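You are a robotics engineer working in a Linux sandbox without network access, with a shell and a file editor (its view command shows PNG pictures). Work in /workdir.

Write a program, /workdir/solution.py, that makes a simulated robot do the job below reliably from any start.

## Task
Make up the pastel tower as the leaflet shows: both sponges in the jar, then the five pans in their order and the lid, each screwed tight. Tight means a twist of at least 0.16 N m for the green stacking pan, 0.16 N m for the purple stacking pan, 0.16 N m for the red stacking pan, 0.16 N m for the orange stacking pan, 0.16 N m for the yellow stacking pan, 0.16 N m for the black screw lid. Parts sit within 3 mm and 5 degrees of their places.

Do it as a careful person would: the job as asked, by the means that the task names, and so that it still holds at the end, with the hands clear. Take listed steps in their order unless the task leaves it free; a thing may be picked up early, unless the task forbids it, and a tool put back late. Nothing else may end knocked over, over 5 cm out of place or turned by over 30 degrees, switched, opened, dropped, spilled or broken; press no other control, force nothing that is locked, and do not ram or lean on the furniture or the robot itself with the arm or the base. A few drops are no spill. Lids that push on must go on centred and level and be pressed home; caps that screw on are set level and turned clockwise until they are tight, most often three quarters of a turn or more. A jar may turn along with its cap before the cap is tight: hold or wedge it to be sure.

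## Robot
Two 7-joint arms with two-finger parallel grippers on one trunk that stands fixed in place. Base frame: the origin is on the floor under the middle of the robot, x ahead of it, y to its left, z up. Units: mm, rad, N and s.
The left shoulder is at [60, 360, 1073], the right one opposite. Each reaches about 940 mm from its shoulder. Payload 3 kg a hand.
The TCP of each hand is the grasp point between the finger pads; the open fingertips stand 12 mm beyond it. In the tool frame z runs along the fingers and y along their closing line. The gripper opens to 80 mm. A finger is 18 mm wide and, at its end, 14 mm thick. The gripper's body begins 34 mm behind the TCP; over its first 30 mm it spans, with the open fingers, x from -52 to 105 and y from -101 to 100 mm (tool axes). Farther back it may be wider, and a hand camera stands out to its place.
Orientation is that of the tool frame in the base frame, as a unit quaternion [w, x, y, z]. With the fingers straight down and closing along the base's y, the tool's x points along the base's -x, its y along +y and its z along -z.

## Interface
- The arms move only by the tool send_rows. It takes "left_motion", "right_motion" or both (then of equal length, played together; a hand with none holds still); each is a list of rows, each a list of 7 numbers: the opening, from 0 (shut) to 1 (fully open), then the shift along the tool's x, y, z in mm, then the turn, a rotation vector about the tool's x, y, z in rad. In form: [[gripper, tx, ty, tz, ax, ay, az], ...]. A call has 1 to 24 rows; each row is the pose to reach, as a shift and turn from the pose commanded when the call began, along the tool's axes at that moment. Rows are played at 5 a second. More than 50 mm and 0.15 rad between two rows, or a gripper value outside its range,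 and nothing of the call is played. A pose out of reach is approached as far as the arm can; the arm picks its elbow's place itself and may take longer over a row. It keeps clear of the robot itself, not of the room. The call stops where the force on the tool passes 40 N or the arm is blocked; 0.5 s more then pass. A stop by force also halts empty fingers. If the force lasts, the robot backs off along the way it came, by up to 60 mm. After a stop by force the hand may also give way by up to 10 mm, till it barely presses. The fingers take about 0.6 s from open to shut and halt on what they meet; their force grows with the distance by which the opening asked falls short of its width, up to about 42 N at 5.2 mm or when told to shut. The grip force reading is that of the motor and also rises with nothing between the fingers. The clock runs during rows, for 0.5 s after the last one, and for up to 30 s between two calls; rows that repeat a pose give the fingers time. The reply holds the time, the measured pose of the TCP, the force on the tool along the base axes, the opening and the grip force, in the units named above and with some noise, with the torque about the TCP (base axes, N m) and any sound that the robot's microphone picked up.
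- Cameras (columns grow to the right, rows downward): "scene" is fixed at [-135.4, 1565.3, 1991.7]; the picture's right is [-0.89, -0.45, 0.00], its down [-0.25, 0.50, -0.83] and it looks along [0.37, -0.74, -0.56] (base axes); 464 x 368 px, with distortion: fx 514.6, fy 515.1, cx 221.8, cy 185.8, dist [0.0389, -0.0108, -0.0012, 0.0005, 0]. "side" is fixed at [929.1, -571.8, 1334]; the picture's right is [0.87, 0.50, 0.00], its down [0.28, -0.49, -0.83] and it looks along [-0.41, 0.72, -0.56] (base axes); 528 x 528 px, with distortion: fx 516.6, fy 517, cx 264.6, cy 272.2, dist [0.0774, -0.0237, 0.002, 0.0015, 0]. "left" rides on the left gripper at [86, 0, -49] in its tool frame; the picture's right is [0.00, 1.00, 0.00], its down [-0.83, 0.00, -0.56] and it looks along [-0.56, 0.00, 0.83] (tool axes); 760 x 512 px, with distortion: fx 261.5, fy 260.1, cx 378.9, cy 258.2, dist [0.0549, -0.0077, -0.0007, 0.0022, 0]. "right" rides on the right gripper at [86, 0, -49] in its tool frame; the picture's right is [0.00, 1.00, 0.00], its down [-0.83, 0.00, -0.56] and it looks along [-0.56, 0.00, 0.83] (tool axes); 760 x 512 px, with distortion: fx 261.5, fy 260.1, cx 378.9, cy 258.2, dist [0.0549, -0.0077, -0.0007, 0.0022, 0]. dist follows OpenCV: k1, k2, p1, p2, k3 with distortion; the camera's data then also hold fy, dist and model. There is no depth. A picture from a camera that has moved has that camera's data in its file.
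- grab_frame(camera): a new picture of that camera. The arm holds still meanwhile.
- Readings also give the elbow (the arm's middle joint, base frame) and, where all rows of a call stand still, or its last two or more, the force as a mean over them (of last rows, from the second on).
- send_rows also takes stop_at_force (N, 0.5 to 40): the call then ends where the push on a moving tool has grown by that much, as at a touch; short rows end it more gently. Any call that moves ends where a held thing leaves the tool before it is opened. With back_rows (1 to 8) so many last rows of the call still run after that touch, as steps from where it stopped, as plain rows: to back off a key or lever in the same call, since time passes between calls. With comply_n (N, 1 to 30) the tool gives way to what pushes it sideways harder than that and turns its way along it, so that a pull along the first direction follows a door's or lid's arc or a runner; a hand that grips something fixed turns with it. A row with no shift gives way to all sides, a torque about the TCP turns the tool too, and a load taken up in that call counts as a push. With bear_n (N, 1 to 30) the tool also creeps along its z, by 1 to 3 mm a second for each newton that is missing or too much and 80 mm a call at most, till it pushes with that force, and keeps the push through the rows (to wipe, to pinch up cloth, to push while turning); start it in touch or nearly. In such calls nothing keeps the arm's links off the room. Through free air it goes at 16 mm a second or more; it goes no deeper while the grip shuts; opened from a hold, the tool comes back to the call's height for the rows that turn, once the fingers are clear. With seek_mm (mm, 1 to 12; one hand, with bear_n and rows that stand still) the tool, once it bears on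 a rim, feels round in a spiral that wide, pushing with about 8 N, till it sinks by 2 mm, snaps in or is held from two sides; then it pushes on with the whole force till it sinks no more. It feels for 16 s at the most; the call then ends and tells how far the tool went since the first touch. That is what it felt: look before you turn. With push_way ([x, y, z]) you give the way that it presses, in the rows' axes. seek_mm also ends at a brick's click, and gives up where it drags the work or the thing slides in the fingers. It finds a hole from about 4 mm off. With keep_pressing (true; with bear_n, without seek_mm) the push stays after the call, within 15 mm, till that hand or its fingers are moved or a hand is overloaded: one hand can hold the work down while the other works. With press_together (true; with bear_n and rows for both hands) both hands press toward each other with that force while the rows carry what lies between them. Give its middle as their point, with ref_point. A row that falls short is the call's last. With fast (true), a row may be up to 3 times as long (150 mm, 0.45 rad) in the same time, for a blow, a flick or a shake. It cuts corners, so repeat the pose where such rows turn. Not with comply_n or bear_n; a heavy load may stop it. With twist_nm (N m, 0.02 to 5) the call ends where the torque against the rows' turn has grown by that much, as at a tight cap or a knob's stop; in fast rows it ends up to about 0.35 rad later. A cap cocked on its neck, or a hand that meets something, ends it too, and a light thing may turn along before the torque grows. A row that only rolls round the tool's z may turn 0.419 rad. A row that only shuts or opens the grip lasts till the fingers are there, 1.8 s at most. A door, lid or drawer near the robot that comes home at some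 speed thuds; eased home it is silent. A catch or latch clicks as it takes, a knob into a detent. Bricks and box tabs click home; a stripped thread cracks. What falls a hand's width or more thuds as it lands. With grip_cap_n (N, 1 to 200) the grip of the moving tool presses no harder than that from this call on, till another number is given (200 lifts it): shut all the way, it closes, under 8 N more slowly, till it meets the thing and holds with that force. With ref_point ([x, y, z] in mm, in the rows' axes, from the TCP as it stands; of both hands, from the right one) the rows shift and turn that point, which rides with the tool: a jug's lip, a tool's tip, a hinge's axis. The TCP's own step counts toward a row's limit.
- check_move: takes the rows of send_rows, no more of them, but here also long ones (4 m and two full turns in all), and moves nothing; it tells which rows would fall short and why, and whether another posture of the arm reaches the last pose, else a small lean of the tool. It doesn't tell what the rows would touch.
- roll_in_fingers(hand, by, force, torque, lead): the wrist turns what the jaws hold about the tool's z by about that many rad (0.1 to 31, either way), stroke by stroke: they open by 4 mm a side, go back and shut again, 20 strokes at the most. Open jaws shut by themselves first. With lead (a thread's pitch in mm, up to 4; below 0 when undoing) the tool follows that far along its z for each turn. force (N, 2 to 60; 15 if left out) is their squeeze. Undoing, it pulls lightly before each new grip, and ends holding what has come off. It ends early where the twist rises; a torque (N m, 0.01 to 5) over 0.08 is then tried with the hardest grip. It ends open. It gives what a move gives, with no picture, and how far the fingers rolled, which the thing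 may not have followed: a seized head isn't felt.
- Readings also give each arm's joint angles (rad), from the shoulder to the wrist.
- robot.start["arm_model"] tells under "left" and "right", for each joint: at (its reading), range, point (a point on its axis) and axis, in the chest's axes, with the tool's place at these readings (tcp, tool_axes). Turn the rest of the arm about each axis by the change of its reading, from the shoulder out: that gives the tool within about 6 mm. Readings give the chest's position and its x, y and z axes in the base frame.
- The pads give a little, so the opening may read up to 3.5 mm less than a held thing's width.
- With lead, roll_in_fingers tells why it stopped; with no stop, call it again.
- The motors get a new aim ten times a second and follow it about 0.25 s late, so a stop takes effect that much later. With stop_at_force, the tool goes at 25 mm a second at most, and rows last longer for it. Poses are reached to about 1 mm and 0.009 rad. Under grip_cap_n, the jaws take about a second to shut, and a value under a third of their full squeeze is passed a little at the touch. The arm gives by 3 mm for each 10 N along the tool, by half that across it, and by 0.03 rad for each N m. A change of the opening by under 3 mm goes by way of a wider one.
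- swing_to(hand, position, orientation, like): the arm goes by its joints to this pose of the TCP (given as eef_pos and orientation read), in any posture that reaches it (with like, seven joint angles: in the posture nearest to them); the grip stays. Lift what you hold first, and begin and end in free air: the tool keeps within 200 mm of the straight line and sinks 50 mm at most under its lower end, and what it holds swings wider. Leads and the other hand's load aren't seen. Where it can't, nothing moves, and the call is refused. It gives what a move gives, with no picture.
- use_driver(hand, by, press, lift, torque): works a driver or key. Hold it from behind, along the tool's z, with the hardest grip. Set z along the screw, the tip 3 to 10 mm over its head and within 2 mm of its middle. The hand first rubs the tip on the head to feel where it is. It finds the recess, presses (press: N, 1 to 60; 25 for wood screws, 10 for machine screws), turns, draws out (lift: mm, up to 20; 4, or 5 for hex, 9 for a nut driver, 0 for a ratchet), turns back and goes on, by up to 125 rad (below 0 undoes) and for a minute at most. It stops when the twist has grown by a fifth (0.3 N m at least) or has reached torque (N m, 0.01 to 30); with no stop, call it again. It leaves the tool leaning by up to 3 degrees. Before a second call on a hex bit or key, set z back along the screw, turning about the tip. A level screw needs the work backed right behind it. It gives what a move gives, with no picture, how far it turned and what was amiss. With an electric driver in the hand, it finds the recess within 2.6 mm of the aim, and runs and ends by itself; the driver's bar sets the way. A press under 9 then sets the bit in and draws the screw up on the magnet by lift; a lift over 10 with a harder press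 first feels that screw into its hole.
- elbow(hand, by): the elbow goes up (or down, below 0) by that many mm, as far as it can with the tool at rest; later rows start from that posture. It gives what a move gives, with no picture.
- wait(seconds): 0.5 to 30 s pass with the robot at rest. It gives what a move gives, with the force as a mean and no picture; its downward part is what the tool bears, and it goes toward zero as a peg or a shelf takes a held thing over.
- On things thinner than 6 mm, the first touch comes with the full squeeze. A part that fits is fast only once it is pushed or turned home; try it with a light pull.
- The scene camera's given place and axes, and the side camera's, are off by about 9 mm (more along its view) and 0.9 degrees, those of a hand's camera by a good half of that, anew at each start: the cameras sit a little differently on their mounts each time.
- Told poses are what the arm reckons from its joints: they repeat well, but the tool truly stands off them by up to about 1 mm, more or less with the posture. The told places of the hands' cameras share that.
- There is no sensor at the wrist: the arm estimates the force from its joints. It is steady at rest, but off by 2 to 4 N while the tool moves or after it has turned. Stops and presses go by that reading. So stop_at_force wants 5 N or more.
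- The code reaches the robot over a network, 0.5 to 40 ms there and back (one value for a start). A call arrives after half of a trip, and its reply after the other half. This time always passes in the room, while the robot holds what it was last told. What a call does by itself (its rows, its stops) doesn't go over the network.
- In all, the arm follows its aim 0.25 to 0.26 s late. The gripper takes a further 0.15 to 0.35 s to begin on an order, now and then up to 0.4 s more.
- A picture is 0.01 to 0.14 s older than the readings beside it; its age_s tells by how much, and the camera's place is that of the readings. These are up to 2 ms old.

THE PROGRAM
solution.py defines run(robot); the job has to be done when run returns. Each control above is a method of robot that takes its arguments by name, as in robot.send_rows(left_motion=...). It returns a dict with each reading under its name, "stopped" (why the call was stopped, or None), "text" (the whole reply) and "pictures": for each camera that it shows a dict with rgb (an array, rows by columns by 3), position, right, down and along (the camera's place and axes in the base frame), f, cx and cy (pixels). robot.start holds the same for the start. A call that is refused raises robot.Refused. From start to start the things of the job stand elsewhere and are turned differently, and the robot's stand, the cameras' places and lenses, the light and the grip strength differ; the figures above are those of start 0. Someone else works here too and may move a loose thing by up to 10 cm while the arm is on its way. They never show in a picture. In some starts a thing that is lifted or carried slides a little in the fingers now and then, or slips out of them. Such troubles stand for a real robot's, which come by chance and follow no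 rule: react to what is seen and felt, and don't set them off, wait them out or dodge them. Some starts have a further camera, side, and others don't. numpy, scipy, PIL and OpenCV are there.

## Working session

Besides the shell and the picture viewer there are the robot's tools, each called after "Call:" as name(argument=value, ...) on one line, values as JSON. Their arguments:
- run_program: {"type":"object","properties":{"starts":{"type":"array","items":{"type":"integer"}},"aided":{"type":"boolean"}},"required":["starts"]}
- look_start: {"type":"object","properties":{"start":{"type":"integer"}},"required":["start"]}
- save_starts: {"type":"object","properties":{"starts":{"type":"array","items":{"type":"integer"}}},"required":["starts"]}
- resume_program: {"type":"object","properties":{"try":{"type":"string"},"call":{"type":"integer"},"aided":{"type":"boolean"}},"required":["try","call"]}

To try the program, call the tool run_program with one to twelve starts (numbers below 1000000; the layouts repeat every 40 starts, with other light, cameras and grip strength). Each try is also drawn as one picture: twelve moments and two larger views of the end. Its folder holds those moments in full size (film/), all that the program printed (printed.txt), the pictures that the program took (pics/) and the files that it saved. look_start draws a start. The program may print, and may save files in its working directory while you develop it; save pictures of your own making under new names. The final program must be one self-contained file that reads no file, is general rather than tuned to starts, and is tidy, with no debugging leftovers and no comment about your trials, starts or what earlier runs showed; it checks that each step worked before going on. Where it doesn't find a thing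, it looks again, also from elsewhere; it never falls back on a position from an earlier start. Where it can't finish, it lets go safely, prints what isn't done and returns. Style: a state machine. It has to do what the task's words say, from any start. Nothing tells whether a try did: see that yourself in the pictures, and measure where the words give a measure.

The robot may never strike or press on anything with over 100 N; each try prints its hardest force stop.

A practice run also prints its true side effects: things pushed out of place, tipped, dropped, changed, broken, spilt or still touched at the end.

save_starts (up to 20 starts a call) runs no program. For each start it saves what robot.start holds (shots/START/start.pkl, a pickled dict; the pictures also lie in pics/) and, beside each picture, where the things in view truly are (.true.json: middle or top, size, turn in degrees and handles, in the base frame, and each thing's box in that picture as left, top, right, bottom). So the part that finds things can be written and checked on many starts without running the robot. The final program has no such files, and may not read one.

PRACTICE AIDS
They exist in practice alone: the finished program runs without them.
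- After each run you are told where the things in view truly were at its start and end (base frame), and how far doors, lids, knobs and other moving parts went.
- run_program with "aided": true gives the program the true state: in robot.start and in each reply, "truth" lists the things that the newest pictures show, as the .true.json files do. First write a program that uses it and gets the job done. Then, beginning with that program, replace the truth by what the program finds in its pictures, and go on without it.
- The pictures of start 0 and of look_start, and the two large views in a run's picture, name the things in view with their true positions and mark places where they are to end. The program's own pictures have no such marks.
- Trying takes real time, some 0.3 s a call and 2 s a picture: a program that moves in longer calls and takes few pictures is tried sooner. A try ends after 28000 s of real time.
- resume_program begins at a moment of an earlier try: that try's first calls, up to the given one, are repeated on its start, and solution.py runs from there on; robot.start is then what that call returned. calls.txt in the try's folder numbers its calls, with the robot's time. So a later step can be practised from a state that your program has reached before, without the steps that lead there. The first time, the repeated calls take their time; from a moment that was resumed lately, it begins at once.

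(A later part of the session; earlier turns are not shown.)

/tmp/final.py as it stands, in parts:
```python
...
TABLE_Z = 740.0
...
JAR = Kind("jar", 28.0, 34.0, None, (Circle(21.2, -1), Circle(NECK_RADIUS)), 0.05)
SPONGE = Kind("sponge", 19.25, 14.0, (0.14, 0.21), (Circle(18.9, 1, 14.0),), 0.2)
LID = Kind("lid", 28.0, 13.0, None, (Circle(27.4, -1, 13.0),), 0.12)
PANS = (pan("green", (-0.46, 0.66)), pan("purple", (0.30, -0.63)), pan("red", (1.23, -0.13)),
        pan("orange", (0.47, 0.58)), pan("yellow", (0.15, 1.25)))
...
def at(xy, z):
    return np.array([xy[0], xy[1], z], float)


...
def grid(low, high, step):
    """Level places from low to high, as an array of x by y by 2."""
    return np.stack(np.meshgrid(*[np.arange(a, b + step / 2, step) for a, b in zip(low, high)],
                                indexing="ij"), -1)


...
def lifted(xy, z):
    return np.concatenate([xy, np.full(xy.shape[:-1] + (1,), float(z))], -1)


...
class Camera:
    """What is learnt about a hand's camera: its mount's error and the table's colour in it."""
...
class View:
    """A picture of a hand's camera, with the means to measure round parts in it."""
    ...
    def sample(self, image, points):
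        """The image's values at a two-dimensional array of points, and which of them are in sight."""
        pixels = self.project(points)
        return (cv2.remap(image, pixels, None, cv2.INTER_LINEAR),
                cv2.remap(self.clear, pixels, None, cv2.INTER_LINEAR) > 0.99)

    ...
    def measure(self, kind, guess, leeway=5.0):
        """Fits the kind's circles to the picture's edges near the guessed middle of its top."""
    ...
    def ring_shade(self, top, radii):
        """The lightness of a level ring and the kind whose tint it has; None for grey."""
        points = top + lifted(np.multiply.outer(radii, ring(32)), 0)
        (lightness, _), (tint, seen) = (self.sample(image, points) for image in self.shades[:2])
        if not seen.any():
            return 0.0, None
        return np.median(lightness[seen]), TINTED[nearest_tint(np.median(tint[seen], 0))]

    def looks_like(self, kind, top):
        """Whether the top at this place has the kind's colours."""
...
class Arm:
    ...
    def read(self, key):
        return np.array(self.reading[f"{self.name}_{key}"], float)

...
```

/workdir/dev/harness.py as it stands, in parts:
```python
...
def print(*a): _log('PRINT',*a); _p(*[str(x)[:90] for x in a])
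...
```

```bash
cd /workdir && sed -n 1,400p src/e_job.py
```

```text
# ---------------------------------------------------------------- the job

@dataclass
class Grasp:
    """A way to take a part, and the room that the arm has there."""
    arm: Arm
    part: Part
    yaw: float
    tilt: float
    room: float = 0.0

    @property
    def opening(self):
        return 2 * self.part.kind.radius + (14 if self.part.lie is Lie.UPRIGHT else 24)

    @property
    def tip_depth(self):
        """How far the lowest corner of the fingertips is under the TCP."""
        return TIP * np.cos(self.tilt) + 9 * abs(np.sin(self.tilt))

    @property
    def height(self):
        """Of the TCP over the part's foot."""
        spare = 3.0 if self.tilt or self.part.perched else {SPONGE: 7.0, JAR: 10.0}.get(self.part.kind, 3.0)
        return max(spare + self.tip_depth, self.part.kind.height / 2 + self.part.raised + 4)

    @property
    def levelling_tilt(self):
        """The tool's tilt at which the part, once taken, is as near to level as the hand can bring it."""
        ahead, _, up = self.part.axis @ turn([0, 0, self.yaw])
        return np.clip(self.tilt - np.arctan2(ahead * np.sign(up), abs(up)), -0.3, 0.62)

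    @property
    def awkwardness(self):
        """How far the fingers are from closing on the part's wall, and how much of its lean they leave."""
        axis = self.part.axis @ turn([0, 0, self.yaw])
        levelled = turn([0, self.levelling_tilt - self.tilt, 0]) @ axis
        return 5 * max(abs(axis[1]) - 0.12, 0) + abs(levelled[0])

    @property
    def position(self):
        return at(self.part.place, self.part.foot_z + self.height)


@dataclass
class Load:
    """A part in the hand."""
    part: Part
    height: float          # of the TCP over the part's foot
    tilt: float = 0.0      # of the tool, for setting it down
    askew: bool = False    # whether it may sit in the fingers in any way
    edge: float = np.nan   # where its edge was seen when it was taken
    width: float = np.nan  # how far the fingers stood open then
    misses: int = 0        # how often it has been at the tower and been lifted off again


class Job:
    """The state machine. Each state does one step, checks it and names the next state."""

    ORDER = (SPONGE, SPONGE, *PANS, LID)
    # Poses for looking over the table, for the left hand: x, y, z, yaw, tilt and opening.
    LOOKOUTS = ((520, 240, 1090, 0.0, 0.35, 0), (640, 200, 1090, 0.5, 0.5, 80),
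                (540, 20, 1060, -0.5, 0.3, 80), (500, 330, 1040, -0.2, 0.25, 80))
    LOOKOUT_SHIFTS = ((0, 0), (0, 0), (-50, 70), (-30, -50))  # taken in turn, setback by setback
    PARTS_AREA = (np.array([330.0, -520.0]), np.array([980.0, 520.0]))
    SWING_Z = TABLE_Z + 190
    MEETING = np.array([520.0, 0.0, TABLE_Z + 240])
    MAX_STATES = 260
    MAX_SETBACKS = 16

    def __init__(self, robot):
        self.arms = [Arm(robot, name) for name in ("left", "right")]
        self.arm = None         # the arm at work; the other one is parked
        self.table = None
        self.stack = []         # the jar and the parts on it
        self.loose = []
        self.done = 0           # how many parts of ORDER are in place, and tight if they screw on
        self.tower_sited = False
        self.grasp = None
        self.load = None
        self.setbacks = 0
        self.retakes = Counter()      # how often each kind was put down because it did not sit true
        self.tightenings = Counter()  # how often the tightening of each kind was begun

    def run(self):
        state = self.survey
        for _ in range(self.MAX_STATES):
            try:
                state = state()
            except Setback as setback:
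                print(f"Setback in {state.__name__}: {setback}")
                self.setbacks += 1
                state = self.recover if self.setbacks < self.MAX_SETBACKS else None
            if state is None:
                break
        self.finish()

    @property
    def tower(self):
        return self.stack[-1]

    @property
    def top_is_loose(self):
        return len(self.stack) > max(self.done - 1, 1)

    @property
    def still_wanted(self):
        return self.ORDER[self.done + self.top_is_loose:]

    # -------- planning

    def room_at(self, points, but=(), berth=0.0):
        """The least distance of each set of points from the things on the table."""
        distance = self.table.distance(points)
        for part in (part for part in [self.tower, *self.loose] if part not in but):
            distance = np.minimum(distance, part.distance(points, berth * (part is self.tower)))
        return distance.min(-1)

    def hand_room(self, positions, yaw, tilt, opening, but=(), berth=0.0, load=None):
        """The room round the hand, and round what it carries, at each of some positions."""
        fingers, body = (points @ attitude(yaw, tilt).T for points in hand_points(opening))
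        points = np.concatenate([fingers, body] if load is None else [fingers, body, load])
        positions = np.asarray(positions)
        return np.minimum(self.room_at(positions[..., None, :] + points, but, berth),
                          positions[..., 2] + body[:, 2].min() - TABLE_Z)

    def grasp_room(self, grasp, but=()):
        pose, but = (grasp.position, grasp.yaw, grasp.tilt), (grasp.part, *but)
        forearm_room = self.room_at(grasp.arm.forearm(*pose), but) - 65
        return min(self.hand_room(*pose, grasp.opening, but), forearm_room)

    def plan_grasp(self, part, but=()):
        """The grasp with room enough that is the most upright and the handiest for screwing."""
        ranked = []
        for arm in (arm for arm in self.arms if arm.side * part.place[1] > -220):
            handy = max(self.seat_yaws(arm)[0], 0.0) if part.kind in (*PANS, LID) else 0.0
            for yaw in np.arange(*arm.yaw_range(part.place), 0.15):
                for tilt in (0.0,) if part.perched else (0.0, -0.2, 0.2, 0.4, 0.52, 0.62):
                    grasp = Grasp(arm, part, yaw, tilt)
                    spare = arm.spare_reach(grasp.position, yaw, tilt)
                    if spare > 5:
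                        grasp.room = self.grasp_room(grasp, but)
                        ranked.append((min(grasp.room, 14) + 0.1 * min(spare, 30) - 0.6 * abs(yaw - handy)
                                       - (13 + 10 * abs(tilt) if tilt else 0) - 20 * grasp.awkwardness
                                       + 0.01 * min(arm.side * part.place[1], 0), grasp))
        if not ranked:
            raise Setback(f"the {part.kind.name} is out of reach")
        return max(ranked, key=lambda pair: pair[0])[1]

    def seat_yaws(self, arm):
        """The yaws over the tower from which the wrist can screw on by half a turn."""
        least, most = arm.yaw_range(self.tower.place)
        return least + 3.2, most

    def site_fitness(self, places):
        """By how much each place is fit for the tower: both hands can turn freely over it."""
        foot = lifted(places, TABLE_Z)[..., None, :]
        return np.min([self.table.distance(foot + lifted(115 * ring(16), 78)).min(-1),
                       self.table.bare_around(places) - 50,
                       *[arm.spare_reach(lifted(places, TABLE_Z + 45)) - 15 for arm in self.arms],
                       *[0.3 * (gap(places, arm.shoulder) - 500) for arm in self.arms],
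                       190 - np.abs(places[..., 1]),
                       *[gap(places, part.place) - part.kind.radius - 40 for part in self.loose]], 0)

    def plan_site(self):
        """The fit place that is farthest from the parts that are taken once the tower is tall."""
        places = np.vstack([self.tower.place, grid(*AREA, 10.0).reshape(-1, 2)])
        late = [gap(places, part.place) for part in self.loose if part.kind is not SPONGE]
        apart = np.min([np.full(len(places), 150.0), *late], 0)
        fitness = self.site_fitness(places)
        merit = apart + 5 * np.minimum(fitness - 8, 0) + np.minimum(fitness, 25)
        merit += 0.1 * np.minimum(self.table.bare_around(places), 130) - 0.03 * gap(places, places[0])
        merit[0] += 12
        return places[np.argmax(merit)]

    def plan_spot(self):
        """Where to put the held part down so that it can be taken with an upright hand."""
        arm, part = self.arm, self.load.part
        places = grid(*AREA, 15.0).reshape(-1, 2)
        places = places[(self.table.bare_around(places) > 50) & (arm.side * places[:, 1] > -120)
                        & (arm.spare_reach(lifted(places, TABLE_Z + 15)) > 25)]
        positions = lifted(places, TABLE_Z + self.load.height)
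        room = self.hand_room(positions, arm.yaw, self.load.tilt, arm.width + 14, (part,))
        apart = np.min([gap(places, other.place) - (60 if other is self.tower else 0)
                        for other in [self.tower, *self.loose] if other is not part], 0)
        merit = 3 * np.minimum(room, 12) + np.minimum(apart, 95) - 0.05 * gap(places, arm.position)
        merit += 0.5 * np.minimum(self.table.bare_around(places), 90)
        merit -= 100 * (arm.spare_reach(positions, arm.yaw, self.load.tilt) < 10)
        return places[np.argmax(merit)]

    # -------- moving about

    def use(self, arm):
        """Parks the other arm, if it is out, and takes this one."""
        if self.arm not in (None, arm):
            self.park(self.arm)
        self.arm = arm

    def swing(self, arm, position, yaw=0.0, tilt=0.0):
        """Rises to where a swing is clear of all that stands on the table, and swings."""
        if arm.position[2] < self.SWING_Z - 3:
            arm.move(at(arm.position, self.SWING_Z))
        arm.swing(at(position, max(position[2], self.SWING_Z)), yaw, tilt)

    def park(self, arm):
        self.swing(arm, np.array([400.0, 450.0 * arm.side, 1030.0]))

    def go_over(self, position, yaw, tilt=0.0, opening=FULL_OPENING):
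        """Takes the empty hand to a pose, over all that stands on the table."""
        arm, way = self.arm, []
        if abs(yaw - arm.yaw) > 1.7 or arm.position[2] > self.SWING_Z + 50:
            self.swing(arm, position, yaw, tilt)
        elif gap(arm.position, position) > 12 or abs(yaw - arm.yaw) + abs(tilt - arm.tilt) > 0.2:
            high = max(self.tower.top[2] + 32, TABLE_Z + 95) + 25 * max(abs(tilt), abs(arm.tilt))
            if arm.position[2] < high - 3:
                arm.move(at(arm.position, high))
            way = [(at(position, high), yaw, tilt)] * 2 if position[2] < high else []
        arm.opening = opening
        arm.follow([*way, (position, yaw, tilt)], hold=2)

    def carry(self, position, yaw):
        """Carries the held part to a position, no higher than the things on the way call for."""
        arm, load = self.arm, self.load
        start, end = np.array([[*arm.position[:2], arm.yaw, arm.tilt], [*position[:2], yaw, load.tilt]])
        way = np.linspace(start, end, 2 + int(max(gap(start, end) / 20, np.abs(end - start)[2:].max() / 0.2)))
        underside = lifted(load.part.kind.radius * ring(12), -load.height)
        heights = np.arange(max(arm.position[2], TABLE_Z + load.height + 25), TABLE_Z + 260, 6.0)
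        needed = []
        for pose in way:
            room = self.hand_room([at(pose, z) for z in heights], *pose[2:], arm.width, (load.part,), 15.0,
                                  underside)
            needed.append(heights[np.argmax(room >= min(9.0, room.max() - 1))])
        cruise = np.maximum.accumulate(np.append(needed[1:], needed[-1]).clip(needed[0]))
        poses = [(at(pose, z), *pose[2:]) for pose, z in zip(way, cruise)]
        last = poses[-1:] * int(position[2] < cruise[-1]) + [(position, yaw, load.tilt)]
        arm.follow(poses[:1] * 2 + poses[1:] + last, step=30.0, hold=2)
        self.check_hold()

    def check_hold(self):
        kind, width = self.load.part.kind, self.arm.width
        if width < LEAST_HOLD or abs(width - 2 * kind.radius + 1) > 4 and not self.load.askew:
            raise Setback(f"the {kind.name} is not rightly in the hand")

    def let_go(self):
        self.load = None
        self.arm.grip(min(self.arm.width + 12, FULL_OPENING))
        self.arm.rise(45)

    # -------- looking about

    def lookouts(self, arm):
        """Pictures of the table from above."""
        self.use(arm)
        views, shift = [], self.LOOKOUT_SHIFTS[self.setbacks % len(self.LOOKOUT_SHIFTS)]
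        for *place, z, yaw, tilt, opening in self.LOOKOUTS:
            pose = at(np.add(place, shift) * [1, arm.side], z), arm.side * yaw, tilt
            if not views:
                self.swing(arm, *pose)
            arm.opening = opening
            arm.move(*pose, hold=3)
            views.append(arm.look())
        return views

    def groups_of(self, views, kind, spread=22.0):
        """The sightings of each part of a kind that stands on the table."""
        count = 1 if kind is JAR else self.still_wanted.count(kind)
        groups = gather(views, kind, TABLE_Z + kind.height, *self.PARTS_AREA, spread) if count else []
        if self.table:
            groups = [group for group in groups if self.table.bare_around(middle_of(group)[None])[0] > 4
                      and gap(middle_of(group), self.tower.place) > 35]
        return groups[:count]

    def locate(self, view, part):
        """Corrects a part's place from a near view, also if it has been moved. Tells if it was seen."""
        sighting = view.measure(part.kind, part.top, 7.0)
        if sighting.support < (0.4 if part.kind is LID else 0.5):
            others = [other for other in [self.tower, *self.loose] if other is not part]
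            found = view.search(part.kind, part.place - 125, part.place + 125, part.top[2])
            sighting = next((s for s in found if all(gap(s.top, other.place) > 25 for other in others)), None)
        if sighting:
            part.place = sighting.top[:2]
        return sighting is not None

    def locate_neighbours(self, view, but):
        for part in self.loose:
            if part is not but and part.lie is Lie.UPRIGHT and gap(part.place, self.arm.position) < 200:
                self.locate(view, part)

    def held_edge(self, view):
        """Where the held part's edge on the camera's side seems to be; NaN if it is not seen."""
        arm, kind = self.arm, self.load.part.kind
        sighting = view.measure(kind, arm.position + [0, 0, kind.height - self.load.height], 4.0)
        edge = (sighting.top - arm.position) @ arm.axes[:, 0] + sighting.swell
        return edge if sighting.support > 0.3 else np.nan

    def grip_has_shifted(self):
        """Whether the opening tells of a slide: it stays the same while a hard part sits still."""
        kind = self.load.part.kind
        return kind is not SPONGE and self.retakes[kind] < 4 and abs(self.arm.width - self.load.width) > 0.25

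    def sits_as_taken(self, view):
        """Whether the held part has not slid; one that never shows in the fingers is trusted in the end."""
        slide = abs(self.held_edge(view) - self.load.edge)
        return self.retakes[self.load.part.kind] > 2 if np.isnan(slide) else slide < 2.0

    def centre_on_tower(self, yaw, opening):
        """Finds the tower's top exactly from above it, with the empty hand."""
        for _ in range(3):
            before = self.tower.place
            self.go_over(self.tower.top + [0, 0, 56], yaw, opening=opening)
            if not self.locate(self.arm.look(), self.tower):
                break
            if gap(self.tower.place, before) < 12:
                return
        raise Setback("the tower is not where it was")

    # -------- states

    def survey(self):
        """Finds the parts, the table and the rough mounts of the cameras."""
        self.park(self.arms[1])
        self.arm, views = None, []
        for arm in self.arms:
            own = self.lookouts(arm)
            samples = [view.sample(view.rgb, lifted(grid([560, -220], [800, 220], 8.0), TABLE_Z))
                       for view in own]
            arm.camera.table_colour = np.median(np.vstack([rgb[seen] for rgb, seen in samples]), 0)
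            arm.camera.calibrate([group for kind in KINDS for group in self.groups_of(own, kind, 40.0)])
            views += own
        parts = [Part(kind, middle_of(group)) for kind in KINDS for group in self.groups_of(views, kind)]
        if not parts or parts[0].kind is not JAR:
            raise Setback("the jar is not to be seen")
        self.stack, self.loose, self.table = parts[:1], parts[1:], Table(views, parts)
        return self.calibrate

    def calibrate(self):
        """Looks at a pan from close by and from three sides, to learn each camera's mount exactly."""
        for arm in (arm for arm in self.arms[::-1] if not arm.camera.exact):
            self.use(arm)
            target = max([part for part in self.loose if part.kind in PANS] or [self.tower],
                         key=lambda part: min(self.table.bare_around(part.place[None])[0], 130)
                         + 2 * min(arm.spare_reach(part.top) - 30, 0)
                         + min(arm.side * part.place[1] + 60, 0))
            beyond_reach = max(15 - arm.spare_reach(target.top), 0)
            place = target.place + np.sign(arm.shoulder[:2] - target.place) * beyond_reach
            views = []
            for swing, height in ((-1.5, 62), (0.0, 100), (1.5, 62)):
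                self.go_over(at(place, target.top[2] + height), arm.bearing(place) + swing)
                views.append(arm.look())
            groups = []
            for part in [self.tower, *self.loose]:
                near = [view for view in views if np.linalg.norm(part.top - view.eye) < 330]
                found = gather(near, part.kind, part.top[2], part.place - 110, part.place + 110, 15.0)
                groups += [[s for s in group if s.support > 0.85] for group in found[:1]]
            if not any(len(group) == 3 for group in groups) and self.setbacks < 3:
                raise Setback("no part was seen from all three sides")
            arm.camera.calibrate(groups)
            arm.camera.exact = True
            for group in (group for group in groups if group and group[0].kind is target.kind):
                self.locate(group[-1].view, target)
        return self.choose

    def choose(self):
        """Decides what is to be taken next."""
        if self.top_is_loose:
            return self.tighten
        if not self.still_wanted:
            return None
        fallen = [part for part in self.loose if part.lie is not Lie.UPRIGHT]
        far = [part for part in self.loose if not self.done
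               and max(arm.spare_reach(at(part.place, TABLE_Z + 15)) for arm in self.arms) < 5]
        if fallen or far:
            return self.go_for([max(fallen or far, key=lambda part: part.top[2])])
        if not self.tower_sited or self.site_fitness(self.tower.place[None])[0] < -12:
            self.tower_sited = gap(self.plan_site(), self.tower.place) < 1
            if not self.tower_sited:
                return self.go_for([self.tower])
        wanted = self.still_wanted[0]
        parts = [part for part in self.loose if part.kind is wanted]
        if wanted is SPONGE and len(parts) < self.still_wanted.count(SPONGE):
            return self.count_sponges
        if not parts:
            raise Setback(f"the {wanted.name} is not to be seen")
        return self.go_for(parts)

    def go_for(self, parts):
        """Plans the best grasp on one of some parts, or on the tower if that leaves no room for it."""
        self.grasp = max(map(self.plan_grasp, parts), key=lambda grasp: grasp.room - 10 * abs(grasp.tilt))
        part, room = self.grasp.part, self.grasp.room
        hemmed_in = room < 4 and not part.perched and room < self.plan_grasp(part, (self.tower,)).room - 1
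        if hemmed_in and gap(self.plan_site(), self.tower.place) > 1:
            self.grasp = self.plan_grasp(self.tower)
        return self.feel_face if self.grasp.part.lie is Lie.FLAT else self.pick

    def feel_face(self):
        """Feels with shut fingers which face of a fallen part is up: the underside is hollow."""
        grasp, part = self.grasp, self.grasp.part
        self.use(grasp.arm)
        arm, level = self.arm, part.top + [0, 0, grasp.tip_depth]
        self.go_over(level + [0, 0, 45], grasp.yaw, grasp.tilt, 0.0)
```

```bash
cd /workdir && sed -n 400,700p src/e_job.py; ls runs/035_start6016/pics | grep png | tr '\n' ' '
```

```text
        self.go_over(level + [0, 0, 45], grasp.yaw, grasp.tilt, 0.0)
        arm.settle(level + [0, 0, 16], grasp.yaw)
        touched = arm.feel_down(TABLE_Z + grasp.tip_depth - 2)
        excess = arm.position[2] - level[2]
        arm.rise(45)
        if not touched or excess < 3 - part.kind.height:
            raise Setback(f"the {part.kind.name} is not where it was")
        if excess > 3:
            part.lie, part.raised = Lie.ASKEW, excess
        else:
            part.lie = Lie.INVERTED if excess < -3 and part.kind is not SPONGE else Lie.UPRIGHT
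        return self.choose

    def pick(self):
        """Looks at the part from just above, takes it and notes how it sits in the fingers."""
        grasp, part = self.grasp, self.grasp.part
        self.use(grasp.arm)
        arm, planned_place = self.arm, part.place
        self.go_over(grasp.position + [0, 0, 48], grasp.yaw, grasp.tilt)
        view = arm.look()
        if part.lie is Lie.UPRIGHT and not self.locate(view, part):
            raise Setback(f"the {part.kind.name} is not where it was")
        self.locate_neighbours(view, part)
        if gap(part.place, planned_place) > 7 or self.grasp_room(grasp) < min(grasp.room - 4, 4):
            return self.choose
        arm.opening = grasp.opening
        arm.settle(at(part.place, part.top[2] + TIP + 8), grasp.yaw)
        if arm.feel_down(grasp.position[2], force=10.0, step=4.0, hold=2):
            raise Setback(f"the fingers met something beside the {part.kind.name}")
        foot_z = TABLE_Z if part is self.tower else part.foot_z
        self.load = Load(part, arm.position[2] - foot_z, grasp.levelling_tilt, part.lie is Lie.ASKEW)
        arm.grip(0.0, 10.0 if part.kind is SPONGE else 200.0)
        self.check_hold()
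        if part.perched:
            return self.lift_off
        if part is self.tower or part.lie is Lie.ASKEW or grasp.tilt:
            return self.put_down
        if part.lie is Lie.INVERTED:
            return self.turn_over
        self.load.edge, self.load.width = self.held_edge(arm.look()), arm.width
        return self.bring

    def lift_off(self):
        """Lifts a part that has fallen on the tower, and sees whether the tower stays behind."""
        self.arm.move(self.arm.position + [0, 0, 52], step=15.0, hold=2)
        self.check_hold()
        stays = self.locate(self.arm.look(), self.tower) or self.load.part.kind is SPONGE
        return self.put_down if stays else self.lower_tower

    def put_down(self):
        """Sets the held part, or the tower, on a free place of the table."""
        arm, part = self.arm, self.load.part
        z = TABLE_Z + self.load.height
        above, below = (50, 25) if self.load.askew else (25, 3)
        for _ in range(3):
            place = self.plan_site() if part is self.tower else self.plan_spot()
            self.carry(at(place, z + above), np.clip(arm.yaw, *arm.yaw_range(place)))
            room = self.hand_room(at(place, z), arm.yaw, arm.tilt, arm.width + 12, (part,))
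            self.locate_neighbours(arm.look(), part)
            if self.hand_room(at(place, z), arm.yaw, arm.tilt, arm.width + 12, (part,)) > min(room - 4, 3):
                break
        arm.feel_down(z - below)
        part.place = arm.position[:2]
        self.tower_sited |= part is self.tower
        self.let_go()
        return self.search if any(other.lie is Lie.ASKEW for other in self.loose) else self.choose

    def turn_over(self):
        """Passes a part that is upside down to the other hand, which takes it by its other face."""
        giver, part = self.arm, self.load.part
        taker = self.arms[giver is self.arms[0]]
        height = Grasp(taker, part, 0.0, 0.0).height
        apart = np.array([0.0, 70.0 * giver.side, 0.0])
        self.swing(giver, self.MEETING + apart, giver.side * np.pi / 2, np.pi / 2)
        self.check_hold()
        taker.grip(FULL_OPENING)
        taker.swing(self.MEETING - apart, taker.side * np.pi / 2, np.pi / 2, taker.side * np.pi / 2)
        try:
            giver.advance(70.0)
            meeting = giver.position + giver.axes[:, 2] * (self.load.height + height - part.kind.height)
            way = taker.axes.T @ (meeting - taker.position)
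            taker.play([[*way[:2], way[2] * min(share, 1), 0, 0, 0] for share in np.arange(14) / 11],
                       stop_at_force=12.0)
            taker.grip(0.0, 25.0)
            if abs(taker.width - 2 * part.kind.radius) < 5:
                giver.grip(FULL_OPENING)
                taker.grip(0.0)
                self.arm, self.load, part.lie = taker, Load(part, height), Lie.FLAT
        finally:
            idle = giver if self.arm is taker else taker
            idle.grip(FULL_OPENING)
            idle.advance(-100.0)
            self.park(idle)
            self.swing(self.arm, self.MEETING + [0, 100 * self.arm.side, 0])
        return self.put_down

    def bring(self):
        """Carries the part over the tower and lines it up with the tower's top."""
        arm, tower, load = self.arm, self.tower, self.load
        kind, before = load.part.kind, tower.place
        yaw = np.clip(arm.yaw, *(arm.yaw_range(tower.place) if kind is SPONGE else self.seat_yaws(arm)))
        self.carry(at(tower.place, tower.top[2] + load.height + 52), yaw)
        view = arm.look()
        if not self.locate(view, tower):
            if load.misses and kind is not SPONGE:
                return self.lower_tower
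            raise Setback("the tower is not where it was")
        if self.grip_has_shifted() or not self.sits_as_taken(view):
            print(f"The {kind.name} does not sit true in the fingers; it is taken afresh.")
            self.retakes[kind] += 1
            return self.put_down
        if load.misses > 4:
            load.part.lie = Lie.FLAT
            return self.put_down
        if gap(tower.place, before) > 8:
            return self.bring if self.site_fitness(tower.place[None])[0] >= -12 else self.put_down
        aside = 1.5 * ring(3)[load.misses % 3] * (load.misses > 1)
        arm.settle(at(tower.place + aside, tower.top[2] + load.height + 4), yaw)
        return self.drop_sponge if kind is SPONGE else self.seat

    def drop_sponge(self):
        """Lowers the sponge into the jar's mouth and lets it go there."""
        if self.arm.feel_down(self.tower.top[2] + TIP + 2, force=7.0, hold=1):
            return self.try_again()
        self.loose.remove(self.load.part)
        self.let_go()
        return self.count_sponges

    def try_again(self):
        self.load.misses += 1
        self.arm.rise(15)
        return self.bring

    def count_sponges(self):
        """Feels with shut fingers how high the jar is filled.

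        A sponge that stands out of the jar is taken out, from another side each time; one that lies
        askew in it is patted down.
        """
        arm = self.arm
        self.centre_on_tower(np.clip(arm.yaw, *arm.yaw_range(self.tower.place)), 0.0)
        arm.move(self.tower.top + [0, 0, TIP + 32])
        if arm.feel_down(self.tower.top[2] + TIP + 5, step=2.5, hold=1):
            arm.rise(30)
            axis = (*ring(5)[self.setbacks % 5], 0.01)
            self.loose.append(Part(SPONGE, self.tower.place, self.tower.top[2] - 2, Lie.ASKEW, axis))
            return self.choose
        for aside, force in [((0, 0), 6.0), *((3.5 * way, 14.0) for way in ring(4))]:
            arm.settle(self.tower.top + at(aside, TIP + 10))
            touched = arm.feel_down(TABLE_Z + JAR_FLOOR + SPONGE.height + TIP - 5, force)
            fill = touched * (arm.position[2] - TIP - TABLE_Z - JAR_FLOOR) / SPONGE.height
            flat = abs(fill - round(fill)) < 0.22 and fill < 2.5
            arm.move(at(arm.position, self.tower.top[2] + TIP + 10), step=20.0)
            if flat:
                break
        arm.rise(30)
        if not flat or round(fill) <= self.done:
            raise Setback("the sponge does not lie flat in the jar")
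        self.done = round(fill)
        return self.choose

    def seat(self):
        """Sets the part on the neck, checks by its height that it does not ride on the rim,
        and runs it down its thread as far as the wrist turns."""
        arm = self.arm
        expected = self.tower.top[2] - NECK + THREAD_PITCH + self.load.height
        unloaded = arm.push
        if self.grip_has_shifted() or not arm.feel_down(expected - 8) or arm.position[2] > expected + 1.8:
            return self.try_again()
        self.hand_over_to_tower()
        arm.press(SEAT_PRESS, unloaded)
        arm.twist(arm.yaw - arm.yaw_range(self.tower.place)[0], THREAD_PITCH)
        arm.sink(-0.3 * SEAT_PRESS, (0.5, 1))
        self.let_go()
        return self.tighten

    def lower_tower(self):
        """Sets down a tower that came up with the held part, whose thread had caught after all."""
        arm = self.arm
        touched = arm.feel_down(self.tower.top[2] - NECK + self.load.height - 8, step=3.0)
        if not touched:
            raise Setback("the tower is not where it was")
        self.hand_over_to_tower()
        self.let_go()
        return self.tighten

    def hand_over_to_tower(self):
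        part, self.load = self.load.part, None
        self.loose.remove(part)
        self.stack.append(Part(part.kind, self.arm.position[:2], self.tower.top[2] - NECK))

    def take_back_top(self, why):
        """Counts the tower's top as a part that has fallen there, to be lifted off and seated anew."""
        part = self.stack.pop()
        self.tower.place = part.place
        raise Setback(f"the {part.kind.name} {why}")

    def drive(self):
        """Presses on the tower's top with the fingertips and turns it by a full stroke of the wrist.

        Gives the top's heights on the way, over the height that it has when all is screwed home.
        """
        arm, tower = self.arm, self.tower
        least, most = arm.yaw_range(tower.place)
        self.centre_on_tower(most - 0.05, DRIVE_OPENING)
        arm.settle(tower.top + [0, 0, TIP + 9])
        unloaded = np.clip(arm.push, -2.0, 1.0)
        if not arm.feel_down(tower.top[2] + TIP - 5):
            raise Setback("the fingertips did not meet the tower")
        depth = first_depth = arm.press(DRIVE_PRESS, unloaded)
        heights = [arm.position[2]]
        for _ in range(6):
            depth += arm.press(DRIVE_PRESS, unloaded, first_depth + heights[0] - heights[-1] - depth)
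            arm.twist((most - least - 0.1) / 6)
            heights.append(arm.position[2])
        arm.sink(-depth - 2, (0.3, 0.6, 0.9, 1, 1))
        arm.rise(25)
        return np.array(heights) - TIP - tower.top[2]

    def tighten(self):
        """Turns the top on until it sinks no more and the whole tower turns along.

        The press makes the table hold the jar, so the twist that then passes through each joint
        is the table's holding torque. A loose joint anywhere shows as sinking; under the lid the
        tower has to stand a whole stroke without any. As the arm's reckoning of its height can
        drift with the posture, a stroke that ends as high as the one before also counts as still.
        """
        kind = self.tower.kind
        self.tightenings[kind] += 1
        if self.tightenings[kind] % 4 == 0:
            self.take_back_top("cannot be tightened as it sits")
        heights = [np.inf]
        for _ in range(4):
            before, heights = heights[-1], self.drive()
            level = heights[3] - heights[-1] < 0.5 and (kind is not LID or np.ptp(heights) < 0.9)
            still = level or abs(before - heights[-1]) < 0.6
            if still:
                break
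        if heights[-1] > 2.0:
            self.take_back_top("has not caught its thread")
        if not still:
            raise Setback(f"the {kind.name} is not tight yet")
        self.centre_on_tower(self.arm.yaw, DRIVE_OPENING)
        self.done += 1
        return self.choose

    def recover(self):
        """Frees the hand, and then looks for everything again."""
        arm = self.arm
        if self.table is None:
            return self.survey
        if arm.opening == 0 and arm.width > LEAST_HOLD and not self.load:
            self.let_go()
        arm.move(arm.position + [0, 0, 10], hold=8)
        if self.load and arm.width > LEAST_HOLD:
            self.load.askew = True
            self.put_down()
        self.load = None
        return self.search

    def search(self):
        """Looks over the table with both hands for the tower and for all that is left, however it lies."""
        arms = sorted(self.arms, key=lambda arm: arm is not self.arm)
        views = [view for arm in arms for view in self.lookouts(arm)]
        towers = gather(views, self.tower.kind, self.tower.top[2], *self.PARTS_AREA)
        if towers and len(towers[0]) > 1:
            self.tower.place = middle_of(towers[0])
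        doubtful = [part.kind for part in self.loose
                    if part.lie is not Lie.UPRIGHT or self.grasp and part is self.grasp.part]
        self.loose = []
        for kind, count in Counter(self.still_wanted).items():
            lie = Lie.FLAT if kind in doubtful else Lie.UPRIGHT
            level = [Part(kind, middle_of(group), lie=lie) for group in self.groups_of(views, kind)]
            sure = kind not in doubtful and len(level) == count
            fallen = [] if sure else find_fallen(views, kind, self.table, self.tower)
            level = [part for part in level if all(gap(part.place, other.place) > 30 for other in fallen)]
            self.loose += (fallen + level)[:count]
        return self.calibrate

    def finish(self):
        """Leaves the hands empty and clear, and says what is left undone."""
        for step in (self.recover, lambda: self.park(self.arm)) if self.arm else ():
            try:
                step()
            except Setback as setback:
                print(f"The hand could not be withdrawn: {setback}")
        left = [kind.name for kind in self.ORDER[self.done:]]
        print(f"Not done: {', '.join(left)}." if left else "The tower is made up.")


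def run(robot):
    Job(robot).run()
000_left.png 000_right.png 000_scene.png 000_side.png 004_left.png 007_left.png 009_left.png 012_left.png 017_right.png 020_right.png 022_right.png 025_right.png 029_right.png 033_right.png 035_right.png 042_left.png 046_left.png 048_left.png 055_right.png 061_right.png 064_right.png 066_right.png 068_right.png 073_left.png 075_left.png 078_left.png 080_left.png 085_right.png 091_right.png 093_right.png 096_right.png 098_right.png 102_left.png 105_left.png 107_left.png 109_left.png 114_right.png 120_right.png 122_right.png 124_right.png 126_right.png 131_left.png 133_left.png 135_left.png 137_left.png 142_right.png 147_right.png 150_right.png 152_right.png 154_right.png 158_left.png 161_left.png 163_left.png 165_left.png 170_right.png 175_right.png 177_right.png 180_right.png 182_right.png 186_left.png 188_left.png 190_left.png 193_left.png 197_right.png 203_right.png 205_right.png 207_right.png 209_right.png 213_left.png 216_left.png 218_left.png 220_left.png 225_right.png 230_right.png 232_right.png 234_right.png 236_right.png 241_left.png 243_left.png 245_left.png 247_left.png 252_right.png 257_right.png 259_right.png 261_right.png 263_right.png 268_left.png 270_left.png 272_left.png 274_left.png 279_right.png 284_right.png 286_right.png 288_right.png 290_right.png 294_left.png 296_left.png 299_left.png 301_left.png 305_right.png 311_right.png 313_right.png 315_right.png 317_right.png 321_left.png 323_left.png 325_left.png 327_left.png 332_right.png 337_right.png 339_right.png 341_right.png 343_right.png 347_left.png 349_left.png 351_left.png 354_left.png 358_right.png 363_right.png 365_right.png 368_right.png 370_right.png 374_left.png 376_left.png 378_left.png 380_left.png 385_right.png 390_right.png 396_right.png 401_right.png 405_right.png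 411_right.png 422_right.png 428_right.png 431_right.png 439_right.png 451_right.png 457_right.png 460_right.png 475_right.png 495_right.png 499_right.png 503_right.png 505_right.png 521_right.png 541_right.png 545_right.png 550_right.png 552_right.png 567_right.png 590_right.png 595_left.png 599_left.png 601_left.png 616_left.png 634_left.png 638_left.png 643_left.png 645_left.png 660_left.png 679_left.png 685_right.png 691_right.png 694_right.png 709_right.png 734_right.png 752_right.png 
```

View /workdir/runs/035_start6016/pics/055_right.png

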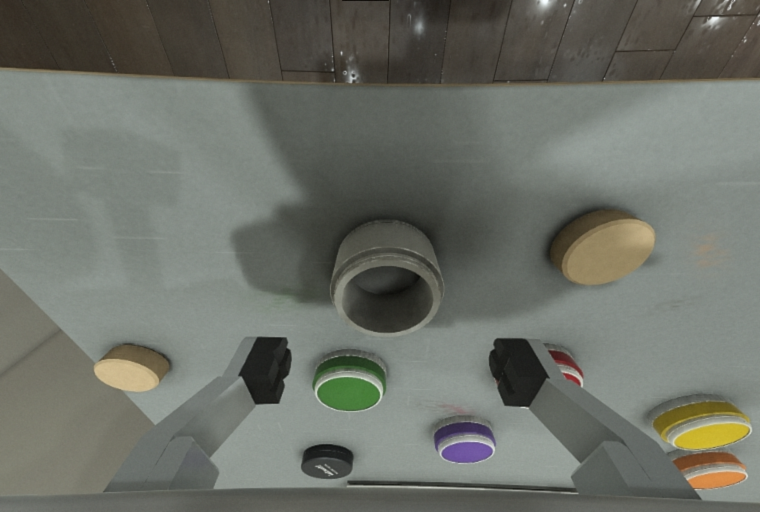

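View /workdir/runs/035_start6016/pics/385_right.png

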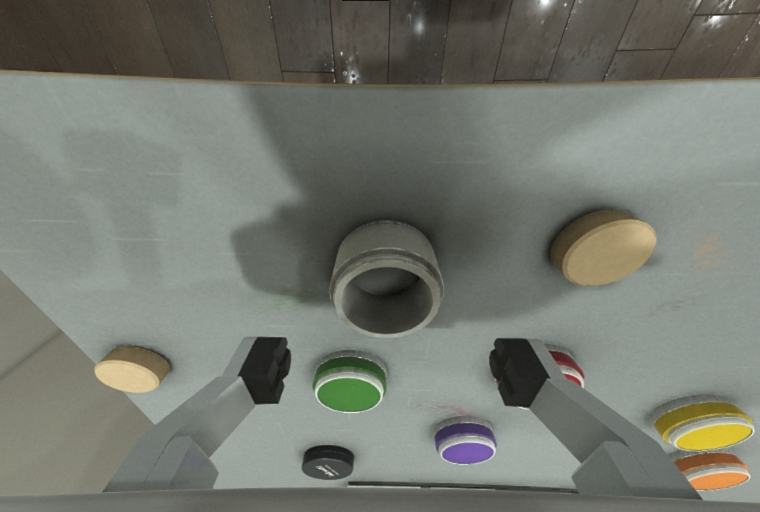

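```bash
cd /workdir && cat runs/035_start6016/pics/055_right.json; echo; cat dev/vt.py | head -80; cat dev/harness.py
```

```text
{"position": [397.5, -124.0, 859.2], "right": [-0.0155, 0.9999, 0.003], "down": [0.8255, 0.011, 0.5642], "along": [0.5641, 0.0112, -0.8257], "f": 261.5, "cx": 378.9, "cy": 258.2, "fy": 260.1, "dist": [0.0549, -0.0077, -0.0007, 0.0022, 0], "model": "radial", "age_s": 0.019}
import pickle,glob,time,sys
for f in ('a_head','b_vision'): exec(open(f'/workdir/src/{f}.py').read())
np.set_printoptions(precision=2,suppress=True,linewidth=200)
KN={'sponge jar':JAR,'round tinting sponge':SPONGE,'black screw lid':LID,**{k.name.split()[0]+' stacking pan':k for k in PANS}}
def load(f,cams):
    d=pickle.load(open(f,'rb')); r=d['read']; P=d['pic']
    h=min((h for h in('left','right') if h+'_eef_pos' in r),key=lambda h:np.linalg.norm(np.array(r[h+'_eef_pos'])-P['position']))
    R=Rotation.from_quat(np.roll(r[h+'_orientation'],-1)).as_matrix()
    v=View(P,cams[h],np.array(r[h+'_eef_pos']),R,r[h+'_gripper_width']); v.hand=h; v.tcp=np.array(r[h+'_eef_pos']); v.R=R
    v.truth=[(KN[t['name']],at(t['centre'],t['foot_top_z'][1]),t['tilt']) for t in (d['truth'] or []) if t['name'] in KN]
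    return v
def cameras(s):
    cams={h:Camera() for h in('left','right')}
    vs=[load(f,cams) for f in sorted(glob.glob(f'runs/012_start{s}/survey*.pkl'))]
    for h in cams:
        px=[]
        for v in vs:
            if v.hand==h:
                c,ok=v.sample(v.rgb,lifted(grid([560,-220],[800,220],8),TABLE_Z)); px.append(c[ok])
        cams[h].table_colour=np.median(np.concatenate(px),0)
    return cams,vs
def groups(vs,leeway):
    G={}
    for v in vs:
        for k,p,tilt in v.truth:
            if abs(p[2]-TABLE_Z-k.height)>1.5: continue
            z=TABLE_Z+k.height
            q=v.search(k,p[:2]-leeway,p[:2]+leeway,z)
            if q and q[0].support>0.8 and v.sample(v.clear,q[0].top[None,None])[1][0,0]: G.setdefault((k.name,tuple(p)),[]).append(q[0])
    return list(G.values())


# ======== development harness (never part of the final file)
import time as _time, pickle as _pickle, functools as _ft
np.set_printoptions(precision=1, suppress=True, linewidth=220)
_T0=_time.time(); _N=[0]; _LAST={}; _JOB=[None]; _STATE=['']; _TRUTH={}
_KN={'sponge jar':'jar','round tinting sponge':'sponge','black screw lid':'lid',**{k.name.split()[0]+' stacking pan':k.name for k in PANS}}
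_LOG=open('log.txt','w')
import builtins as _b
def _log(*a): _b.print(*a,file=_LOG,flush=True)
class _Budget(BaseException): pass
class _Proxy:
    def __init__(s,r): s._r=r; s.start=r.start; s.Refused=r.Refused
    def __getattr__(s,n):
        f=getattr(s._r,n)
        def g(**k):
            _N[0]+=1
            if _N[0]>1100 or _time.time()-_T0>2500: raise _Budget()
            rep=f(**k); _LAST.update(rep)
            h='left' if 'left_motion' in k or k.get('hand')=='left' else 'right'
            if n=='grab_frame':
                T=[(_KN[t['name']],t) for t in rep.get('truth') or [] if t['name'] in _KN]
                _TRUTH['now']=T
                if _SAVE: _pickle.dump(dict(pic=rep['pictures'][k['camera']],truth=rep.get('truth'),read={a:b for a,b in _LAST.items() if a not in('pictures','truth','text')},mount={a.name:a.camera.mount for a in _JOB[0].arms},colour={a.name:a.camera.table_colour for a in _JOB[0].arms}),open(f'{_N[0]:04d}_{_STATE[0]}.pkl','wb'))
                p=np.array(_LAST[k['camera']+'_eef_pos'])
                _log(f'  {_N[0]} look',' | '.join(f"{a[:3]} {t['centre']} y{t['yaw']:.0f} t{t['tilt']}" for a,t in T if gap(t['centre'],p)<40))
            elif h+'_eef_pos' in rep:
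                R=Rotation.from_quat(np.roll(rep[h+'_orientation'],-1)).as_matrix()
                x=[l for l in rep['text'].split('\n') if not l.startswith(('left_','right_','chest','time_s','right joints','left joints','stopped in','stops so far','hardest press'))]
                _log(f"  {_N[0]} {h[0]} t{rep['time_s']:.1f} n{len(k.get(h+'_motion',[]))} {np.array(rep[h+'_eef_pos'])} y{np.degrees(np.arctan2(-R[0,1],R[1,1])):.0f} F{np.array(rep.get(h+'_mean force',rep[h+'_ft_force']))} Tz{rep[h+'_ft_torque'][2]} w{rep[h+'_gripper_width']} g{rep[h+'_grasp_force']} q{np.array(rep[h+'_joint angles'])[[0,1,2,6]]}",(rep['stopped'] or '').replace('the force on the tool changed by as much as was asked','touch').split(';')[0][:130],str(x)[:200] if x else '')
            return rep
        return g
def _wrap(name):
    f=getattr(Job,name)
    @_ft.wraps(f)
    def g(self,*a,**k):
        _STATE[0]=name; gr=self.grasp
        _log(f'== {name} done={self.done} rt={_time.time()-_T0:.0f}', f'{gr.arm.name} {gr.part.kind.name} {gr.part.place} yaw{np.degrees(gr.yaw):.0f} tilt{gr.tilt} room{gr.room:.1f}' if gr and name=='pick' else '')
        try: return f(self,*a,**k)
        except Setback as e: _log('!! SETBACK',e); raise
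    setattr(Job,name,g)
for _n in _STATES:
    if hasattr(Job,_n): _wrap(_n)
_d=Job.drive
def _drive(self):
    h=_d(self); _log('     heights',np.round(h,2).tolist()); return h
Job.drive=_drive
_p=print
def print(*a): _log('PRINT',*a); _p(*[str(x)[:90] for x in a])
_m=View.measure
def _measure(self,kind,guess,leeway=5.0):
    s=_m(self,kind,guess,leeway)
    if leeway!=6.0 and _JOB[0].arm and gap(guess,_JOB[0].arm.position)<30: _log(f'     fit {kind.name} {s.top[0]:.2f} {s.top[1]:.2f} {s.top[2]:.1f} swell {s.swell:.2f} sup {s.support:.2f}')
    return s
View.measure=_measure
def run(robot):
    job=Job(_Proxy(robot)); _JOB[0]=job
    _pre(job)
    try: job.run()
    except _Budget: print('BUDGET')
    except Exception:
        import traceback; _log(traceback.format_exc()); print('CRASH see log')
    print('calls',_N[0],'real',round(_time.time()-_T0))
```

```bash
cd /workdir && cat > dev/shade.py <<'EOF'
import json,glob,sys
from PIL import Image
for f in ('a_head','b_vision'): exec(open(f'/workdir/src/{f}.py').read())
np.set_printoptions(precision=2,suppress=True,linewidth=200)
CAM_AXES=np.column_stack([[0,1,0],[-0.826,0,-0.564],[-0.564,0,0.826]])
def load(png,cam,width=80):
    P=json.load(open(png[:-3]+'json')); P['rgb']=np.array(Image.open(png).convert('RGB'))
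    A=np.column_stack([P[k] for k in('right','down','along')]); R=A@CAM_AXES.T
    tcp=np.array(P['position'])-R@[86,0,-49]
    v=View(P,cam,tcp,R,width); v.tcp=tcp; v.name=png.split('/')[-1]; return v
def cameras(run):
    cams={}
    for h in('left','right'):
        cam=Camera(); vs=[load(p,cam) for p in sorted(glob.glob(f'{run}/pics/*_{h}.png'))[1:5]]
        s=[v.sample(v.rgb,lifted(grid([560,-220],[800,220],8.0),TABLE_Z)) for v in vs]
        cam.table_colour=np.median(np.vstack([c[ok] for c,ok in s]),0); cams[h]=cam
    return cams
if __name__=='__main__':
    run='runs/035_start6016'; cams=cameras(run); print({h:c.table_colour for h,c in cams.items()})
    ll=View.looks_like
    for n in ('055','085','114','142','170','197','225','252','279','305','332','358','385'):
        v=load(f'{run}/pics/{n}_right.png',cams['right'])
        View.looks_like=lambda *a:True
        s=v.measure(JAR,np.array([483,-123,774.]),7.0)
        View.looks_like=ll
        a=v.ring_shade(s.top,(6,12,15)); b=v.ring_shade(s.top,(22.5,23.5)); c=v.ring_shade(s.top,(34,40,46))
        print(n,s.top,'sup %.2f swell %.2f'%(s.support,s.swell),'inside %.3f'%a[0],a[1],'rim %.3f'%b[0],b[1],'around %.2f'%c[0],v.looks_like(JAR,s.top))
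EOF
python3 dev/shade.py
```

```text
{'left': array([129.12, 128.39, 118.05], dtype=float32), 'right': array([138.83, 143.17, 133.98], dtype=float32)}
055 [ 479.4  -118.99  774.  ] sup 0.82 swell -1.45 inside -1.126 None rim -0.155 None around -0.39 False
085 [ 479.33 -119.2   774.  ] sup 0.89 swell -1.45 inside -1.094 None rim -0.146 None around -0.35 True
114 [ 479.42 -118.82  774.  ] sup 0.86 swell -1.41 inside -1.041 None rim -0.057 None around -0.31 True
142 [ 479.27 -119.01  774.  ] sup 0.88 swell -1.44 inside -1.126 None rim -0.137 None around -0.36 False
170 [ 479.45 -118.94  774.  ] sup 0.88 swell -1.46 inside -1.059 None rim -0.100 None around -0.32 True
197 [ 479.41 -119.02  774.  ] sup 0.83 swell -1.45 inside -1.157 None rim -0.174 None around -0.43 False
225 [ 479.25 -118.92  774.  ] sup 0.88 swell -1.44 inside -1.125 None rim -0.148 None around -0.40 False
252 [ 479.23 -119.18  774.  ] sup 0.83 swell -1.45 inside -1.217 None rim -0.204 None around -0.45 False
279 [ 479.31 -118.97  774.  ] sup 0.84 swell -1.45 inside -1.073 None rim -0.124 None around -0.36 True
305 [ 479.43 -118.9   774.  ] sup 0.88 swell -1.45 inside -1.129 None rim -0.163 None around -0.41 False
332 [ 479.32 -118.86  774.  ] sup 0.86 swell -1.47 inside -1.021 None rim -0.059 None around -0.32 True
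358 [ 479.45 -118.88  774.  ] sup 0.87 swell -1.45 inside -1.086 None rim -0.109 None around -0.37 True
385 [ 479.31 -118.87  774.  ] sup 0.84 swell -1.50 inside -1.045 None rim -0.106 None around -0.35 True
```

```bash
cd /workdir && nproc && for r in $(ls runs | cut -d_ -f1 | sort -u); do echo -n "$r: $(ls -d runs/${r}_* | wc -l) dirs, $(ls runs/${r}_*/pics/*.png 2>/dev/null | wc -l) png, $(ls runs/${r}_*/*.pkl 2>/dev/null | wc -l) pkl, $(ls runs/${r}_*/pics/*.true.json 2>/dev/null | wc -l) true; "; done; echo; grep -h "not where it was\|not to be seen\|three sides" runs/*/printed.txt | sort | uniq -c; grep -c "not where it was" runs/*/printed.txt | grep -v ":0"
```

```text
2
002: 1 dirs, 4 png, 0 pkl, 0 true; 004: 1 dirs, 15 png, 11 pkl, 0 true; 005: 1 dirs, 24 png, 0 pkl, 0 true; 006: 1 dirs, 13 png, 0 pkl, 0 true; 007: 1 dirs, 19 png, 0 pkl, 0 true; 008: 1 dirs, 16 png, 0 pkl, 0 true; 009: 1 dirs, 31 png, 0 pkl, 0 true; 010: 1 dirs, 11 png, 0 pkl, 0 true; 011: 1 dirs, 14 png, 0 pkl, 0 true; 012: 12 dirs, 526 png, 478 pkl, 0 true; 013: 1 dirs, 5 png, 1 pkl, 0 true; 014: 1 dirs, 78 png, 44 pkl, 0 true; 015: 4 dirs, 291 png, 275 pkl, 0 true; 016: 2 dirs, 133 png, 0 pkl, 0 true; 017: 5 dirs, 70 png, 0 pkl, 0 true; 018: 6 dirs, 24 png, 0 pkl, 0 true; 019: 3 dirs, 300 png, 288 pkl, 0 true; 020: 10 dirs, 805 png, 0 pkl, 0 true; 021: 3 dirs, 96 png, 0 pkl, 0 true; 022: 8 dirs, 1017 png, 0 pkl, 0 true; 023: 10 dirs, 1338 png, 0 pkl, 0 true; 024: 12 dirs, 784 png, 0 pkl, 0 true; 025: 10 dirs, 734 png, 694 pkl, 0 true; 026: 12 dirs, 797 png, 749 pkl, 0 true; 027: 12 dirs, 763 png, 715 pkl, 0 true; 028: 12 dirs, 784 png, 0 pkl, 0 true; 029: 1 dirs, 1 png, 0 pkl, 0 true; 030: 1 dirs, 1 png, 0 pkl, 0 true; 031: 1 dirs, 1 png, 0 pkl, 0 true; 032: 1 dirs, 1 png, 0 pkl, 0 true; 033: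 1 dirs, 1 png, 0 pkl, 0 true; 034: 1 dirs, 1 png, 0 pkl, 0 true; 035: 12 dirs, 962 png, 0 pkl, 0 true; 
      2 Setback in bring: the tower is not where it was
     24 Setback in choose: the lid is not to be seen
     10 Setback in choose: the orange pan is not to be seen
      1 Setback in feel_face: the lid is not where it was
     17 Setback in pick: the green pan is not where it was
     12 Setback in pick: the jar is not where it was
      1 Setback in pick: the lid is not where it was
     17 Setback in pick: the orange pan is not where it was
      1 Setback in pick: the purple pan is not where it was
      1 Setback in pick: the sponge is not where it was
     18 Setback in tighten: the tower is not where it was
runs/015_start27/printed.txt:2
runs/019_start27/printed.txt:16
runs/020_start13/printed.txt:1
runs/020_start14/printed.txt:1
runs/020_start16/printed.txt:16
runs/020_start2/printed.txt:14
runs/020_start5/printed.txt:1
runs/022_start4/printed.txt:3
runs/024_start72/printed.txt:1
runs/024_start75/printed.txt:1
runs/025_start37/printed.txt:1
runs/027_start2008/printed.txt:1
runs/035_start6016/printed.txt:12
```

```bash
cd /workdir && cat > dev/margins.py <<'EOF'
import sys,pickle
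sys.argv=sys.argv[:3]
exec(open('/workdir/dev/shade.py').read().split("if __name__")[0])
ll=View.looks_like
runs=sorted(glob.glob('runs/02[45678]_*')+glob.glob('runs/035_*')+glob.glob('runs/020_*'))[int(sys.argv[1])::int(sys.argv[2])]
rows=[]
for run in runs:
    try: cams=cameras(run)
    except Exception as e: print(run,e); continue
    for png in sorted(glob.glob(f'{run}/pics/*_left.png')+glob.glob(f'{run}/pics/*_right.png')):
        h='left' if 'left' in png else 'right'
        v=load(png,cams[h],40)
        if v.tcp[2]>935: continue
        v.clear[:]=1
        tops=[(JAR,774.),(SPONGE,754.),(LID,753.),(LID,851.3)]+[(k,759.7) for k in PANS]+[(k,788+14*i) for i,k in enumerate(PANS)]
        for kind,z in tops:
            if not 35<v.tcp[2]-z<85: continue
            guess=at(v.tcp,z)
            tint=v.ring_shade(guess,(3,6,9))[1]
            if kind in PANS and tint is not kind: continue
            if kind not in PANS and tint in PANS: continue
            View.looks_like=lambda *a:True
            s=v.measure(kind,guess,8.0)
            View.looks_like=ll
            if s.support<0.45: continue
            a=v.ring_shade(s.top,(6,12,15)); b=v.ring_shade(s.top,(22.5,23.5)); c=v.ring_shade(s.top,(18,21,24))
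            d=v.ring_shade(at(s.top,740.),(45,55,65))
            rows.append((run,v.name,kind.name,z,s.support,s.swell,a[0],getattr(a[1],'name',None),b[0],getattr(b[1],'name',None),c[0],getattr(c[1],'name',None),d[0],bool(v.looks_like(kind,s.top))))
pickle.dump(rows,open(f'/tmp/marg{sys.argv[1]}.pkl','wb'))
EOF
(OMP_NUM_THREADS=1 python3 dev/margins.py 0 2 & OMP_NUM_THREADS=1 python3 dev/margins.py 1 2; wait) 2>&1 | tail
```

```text
(no output)
```

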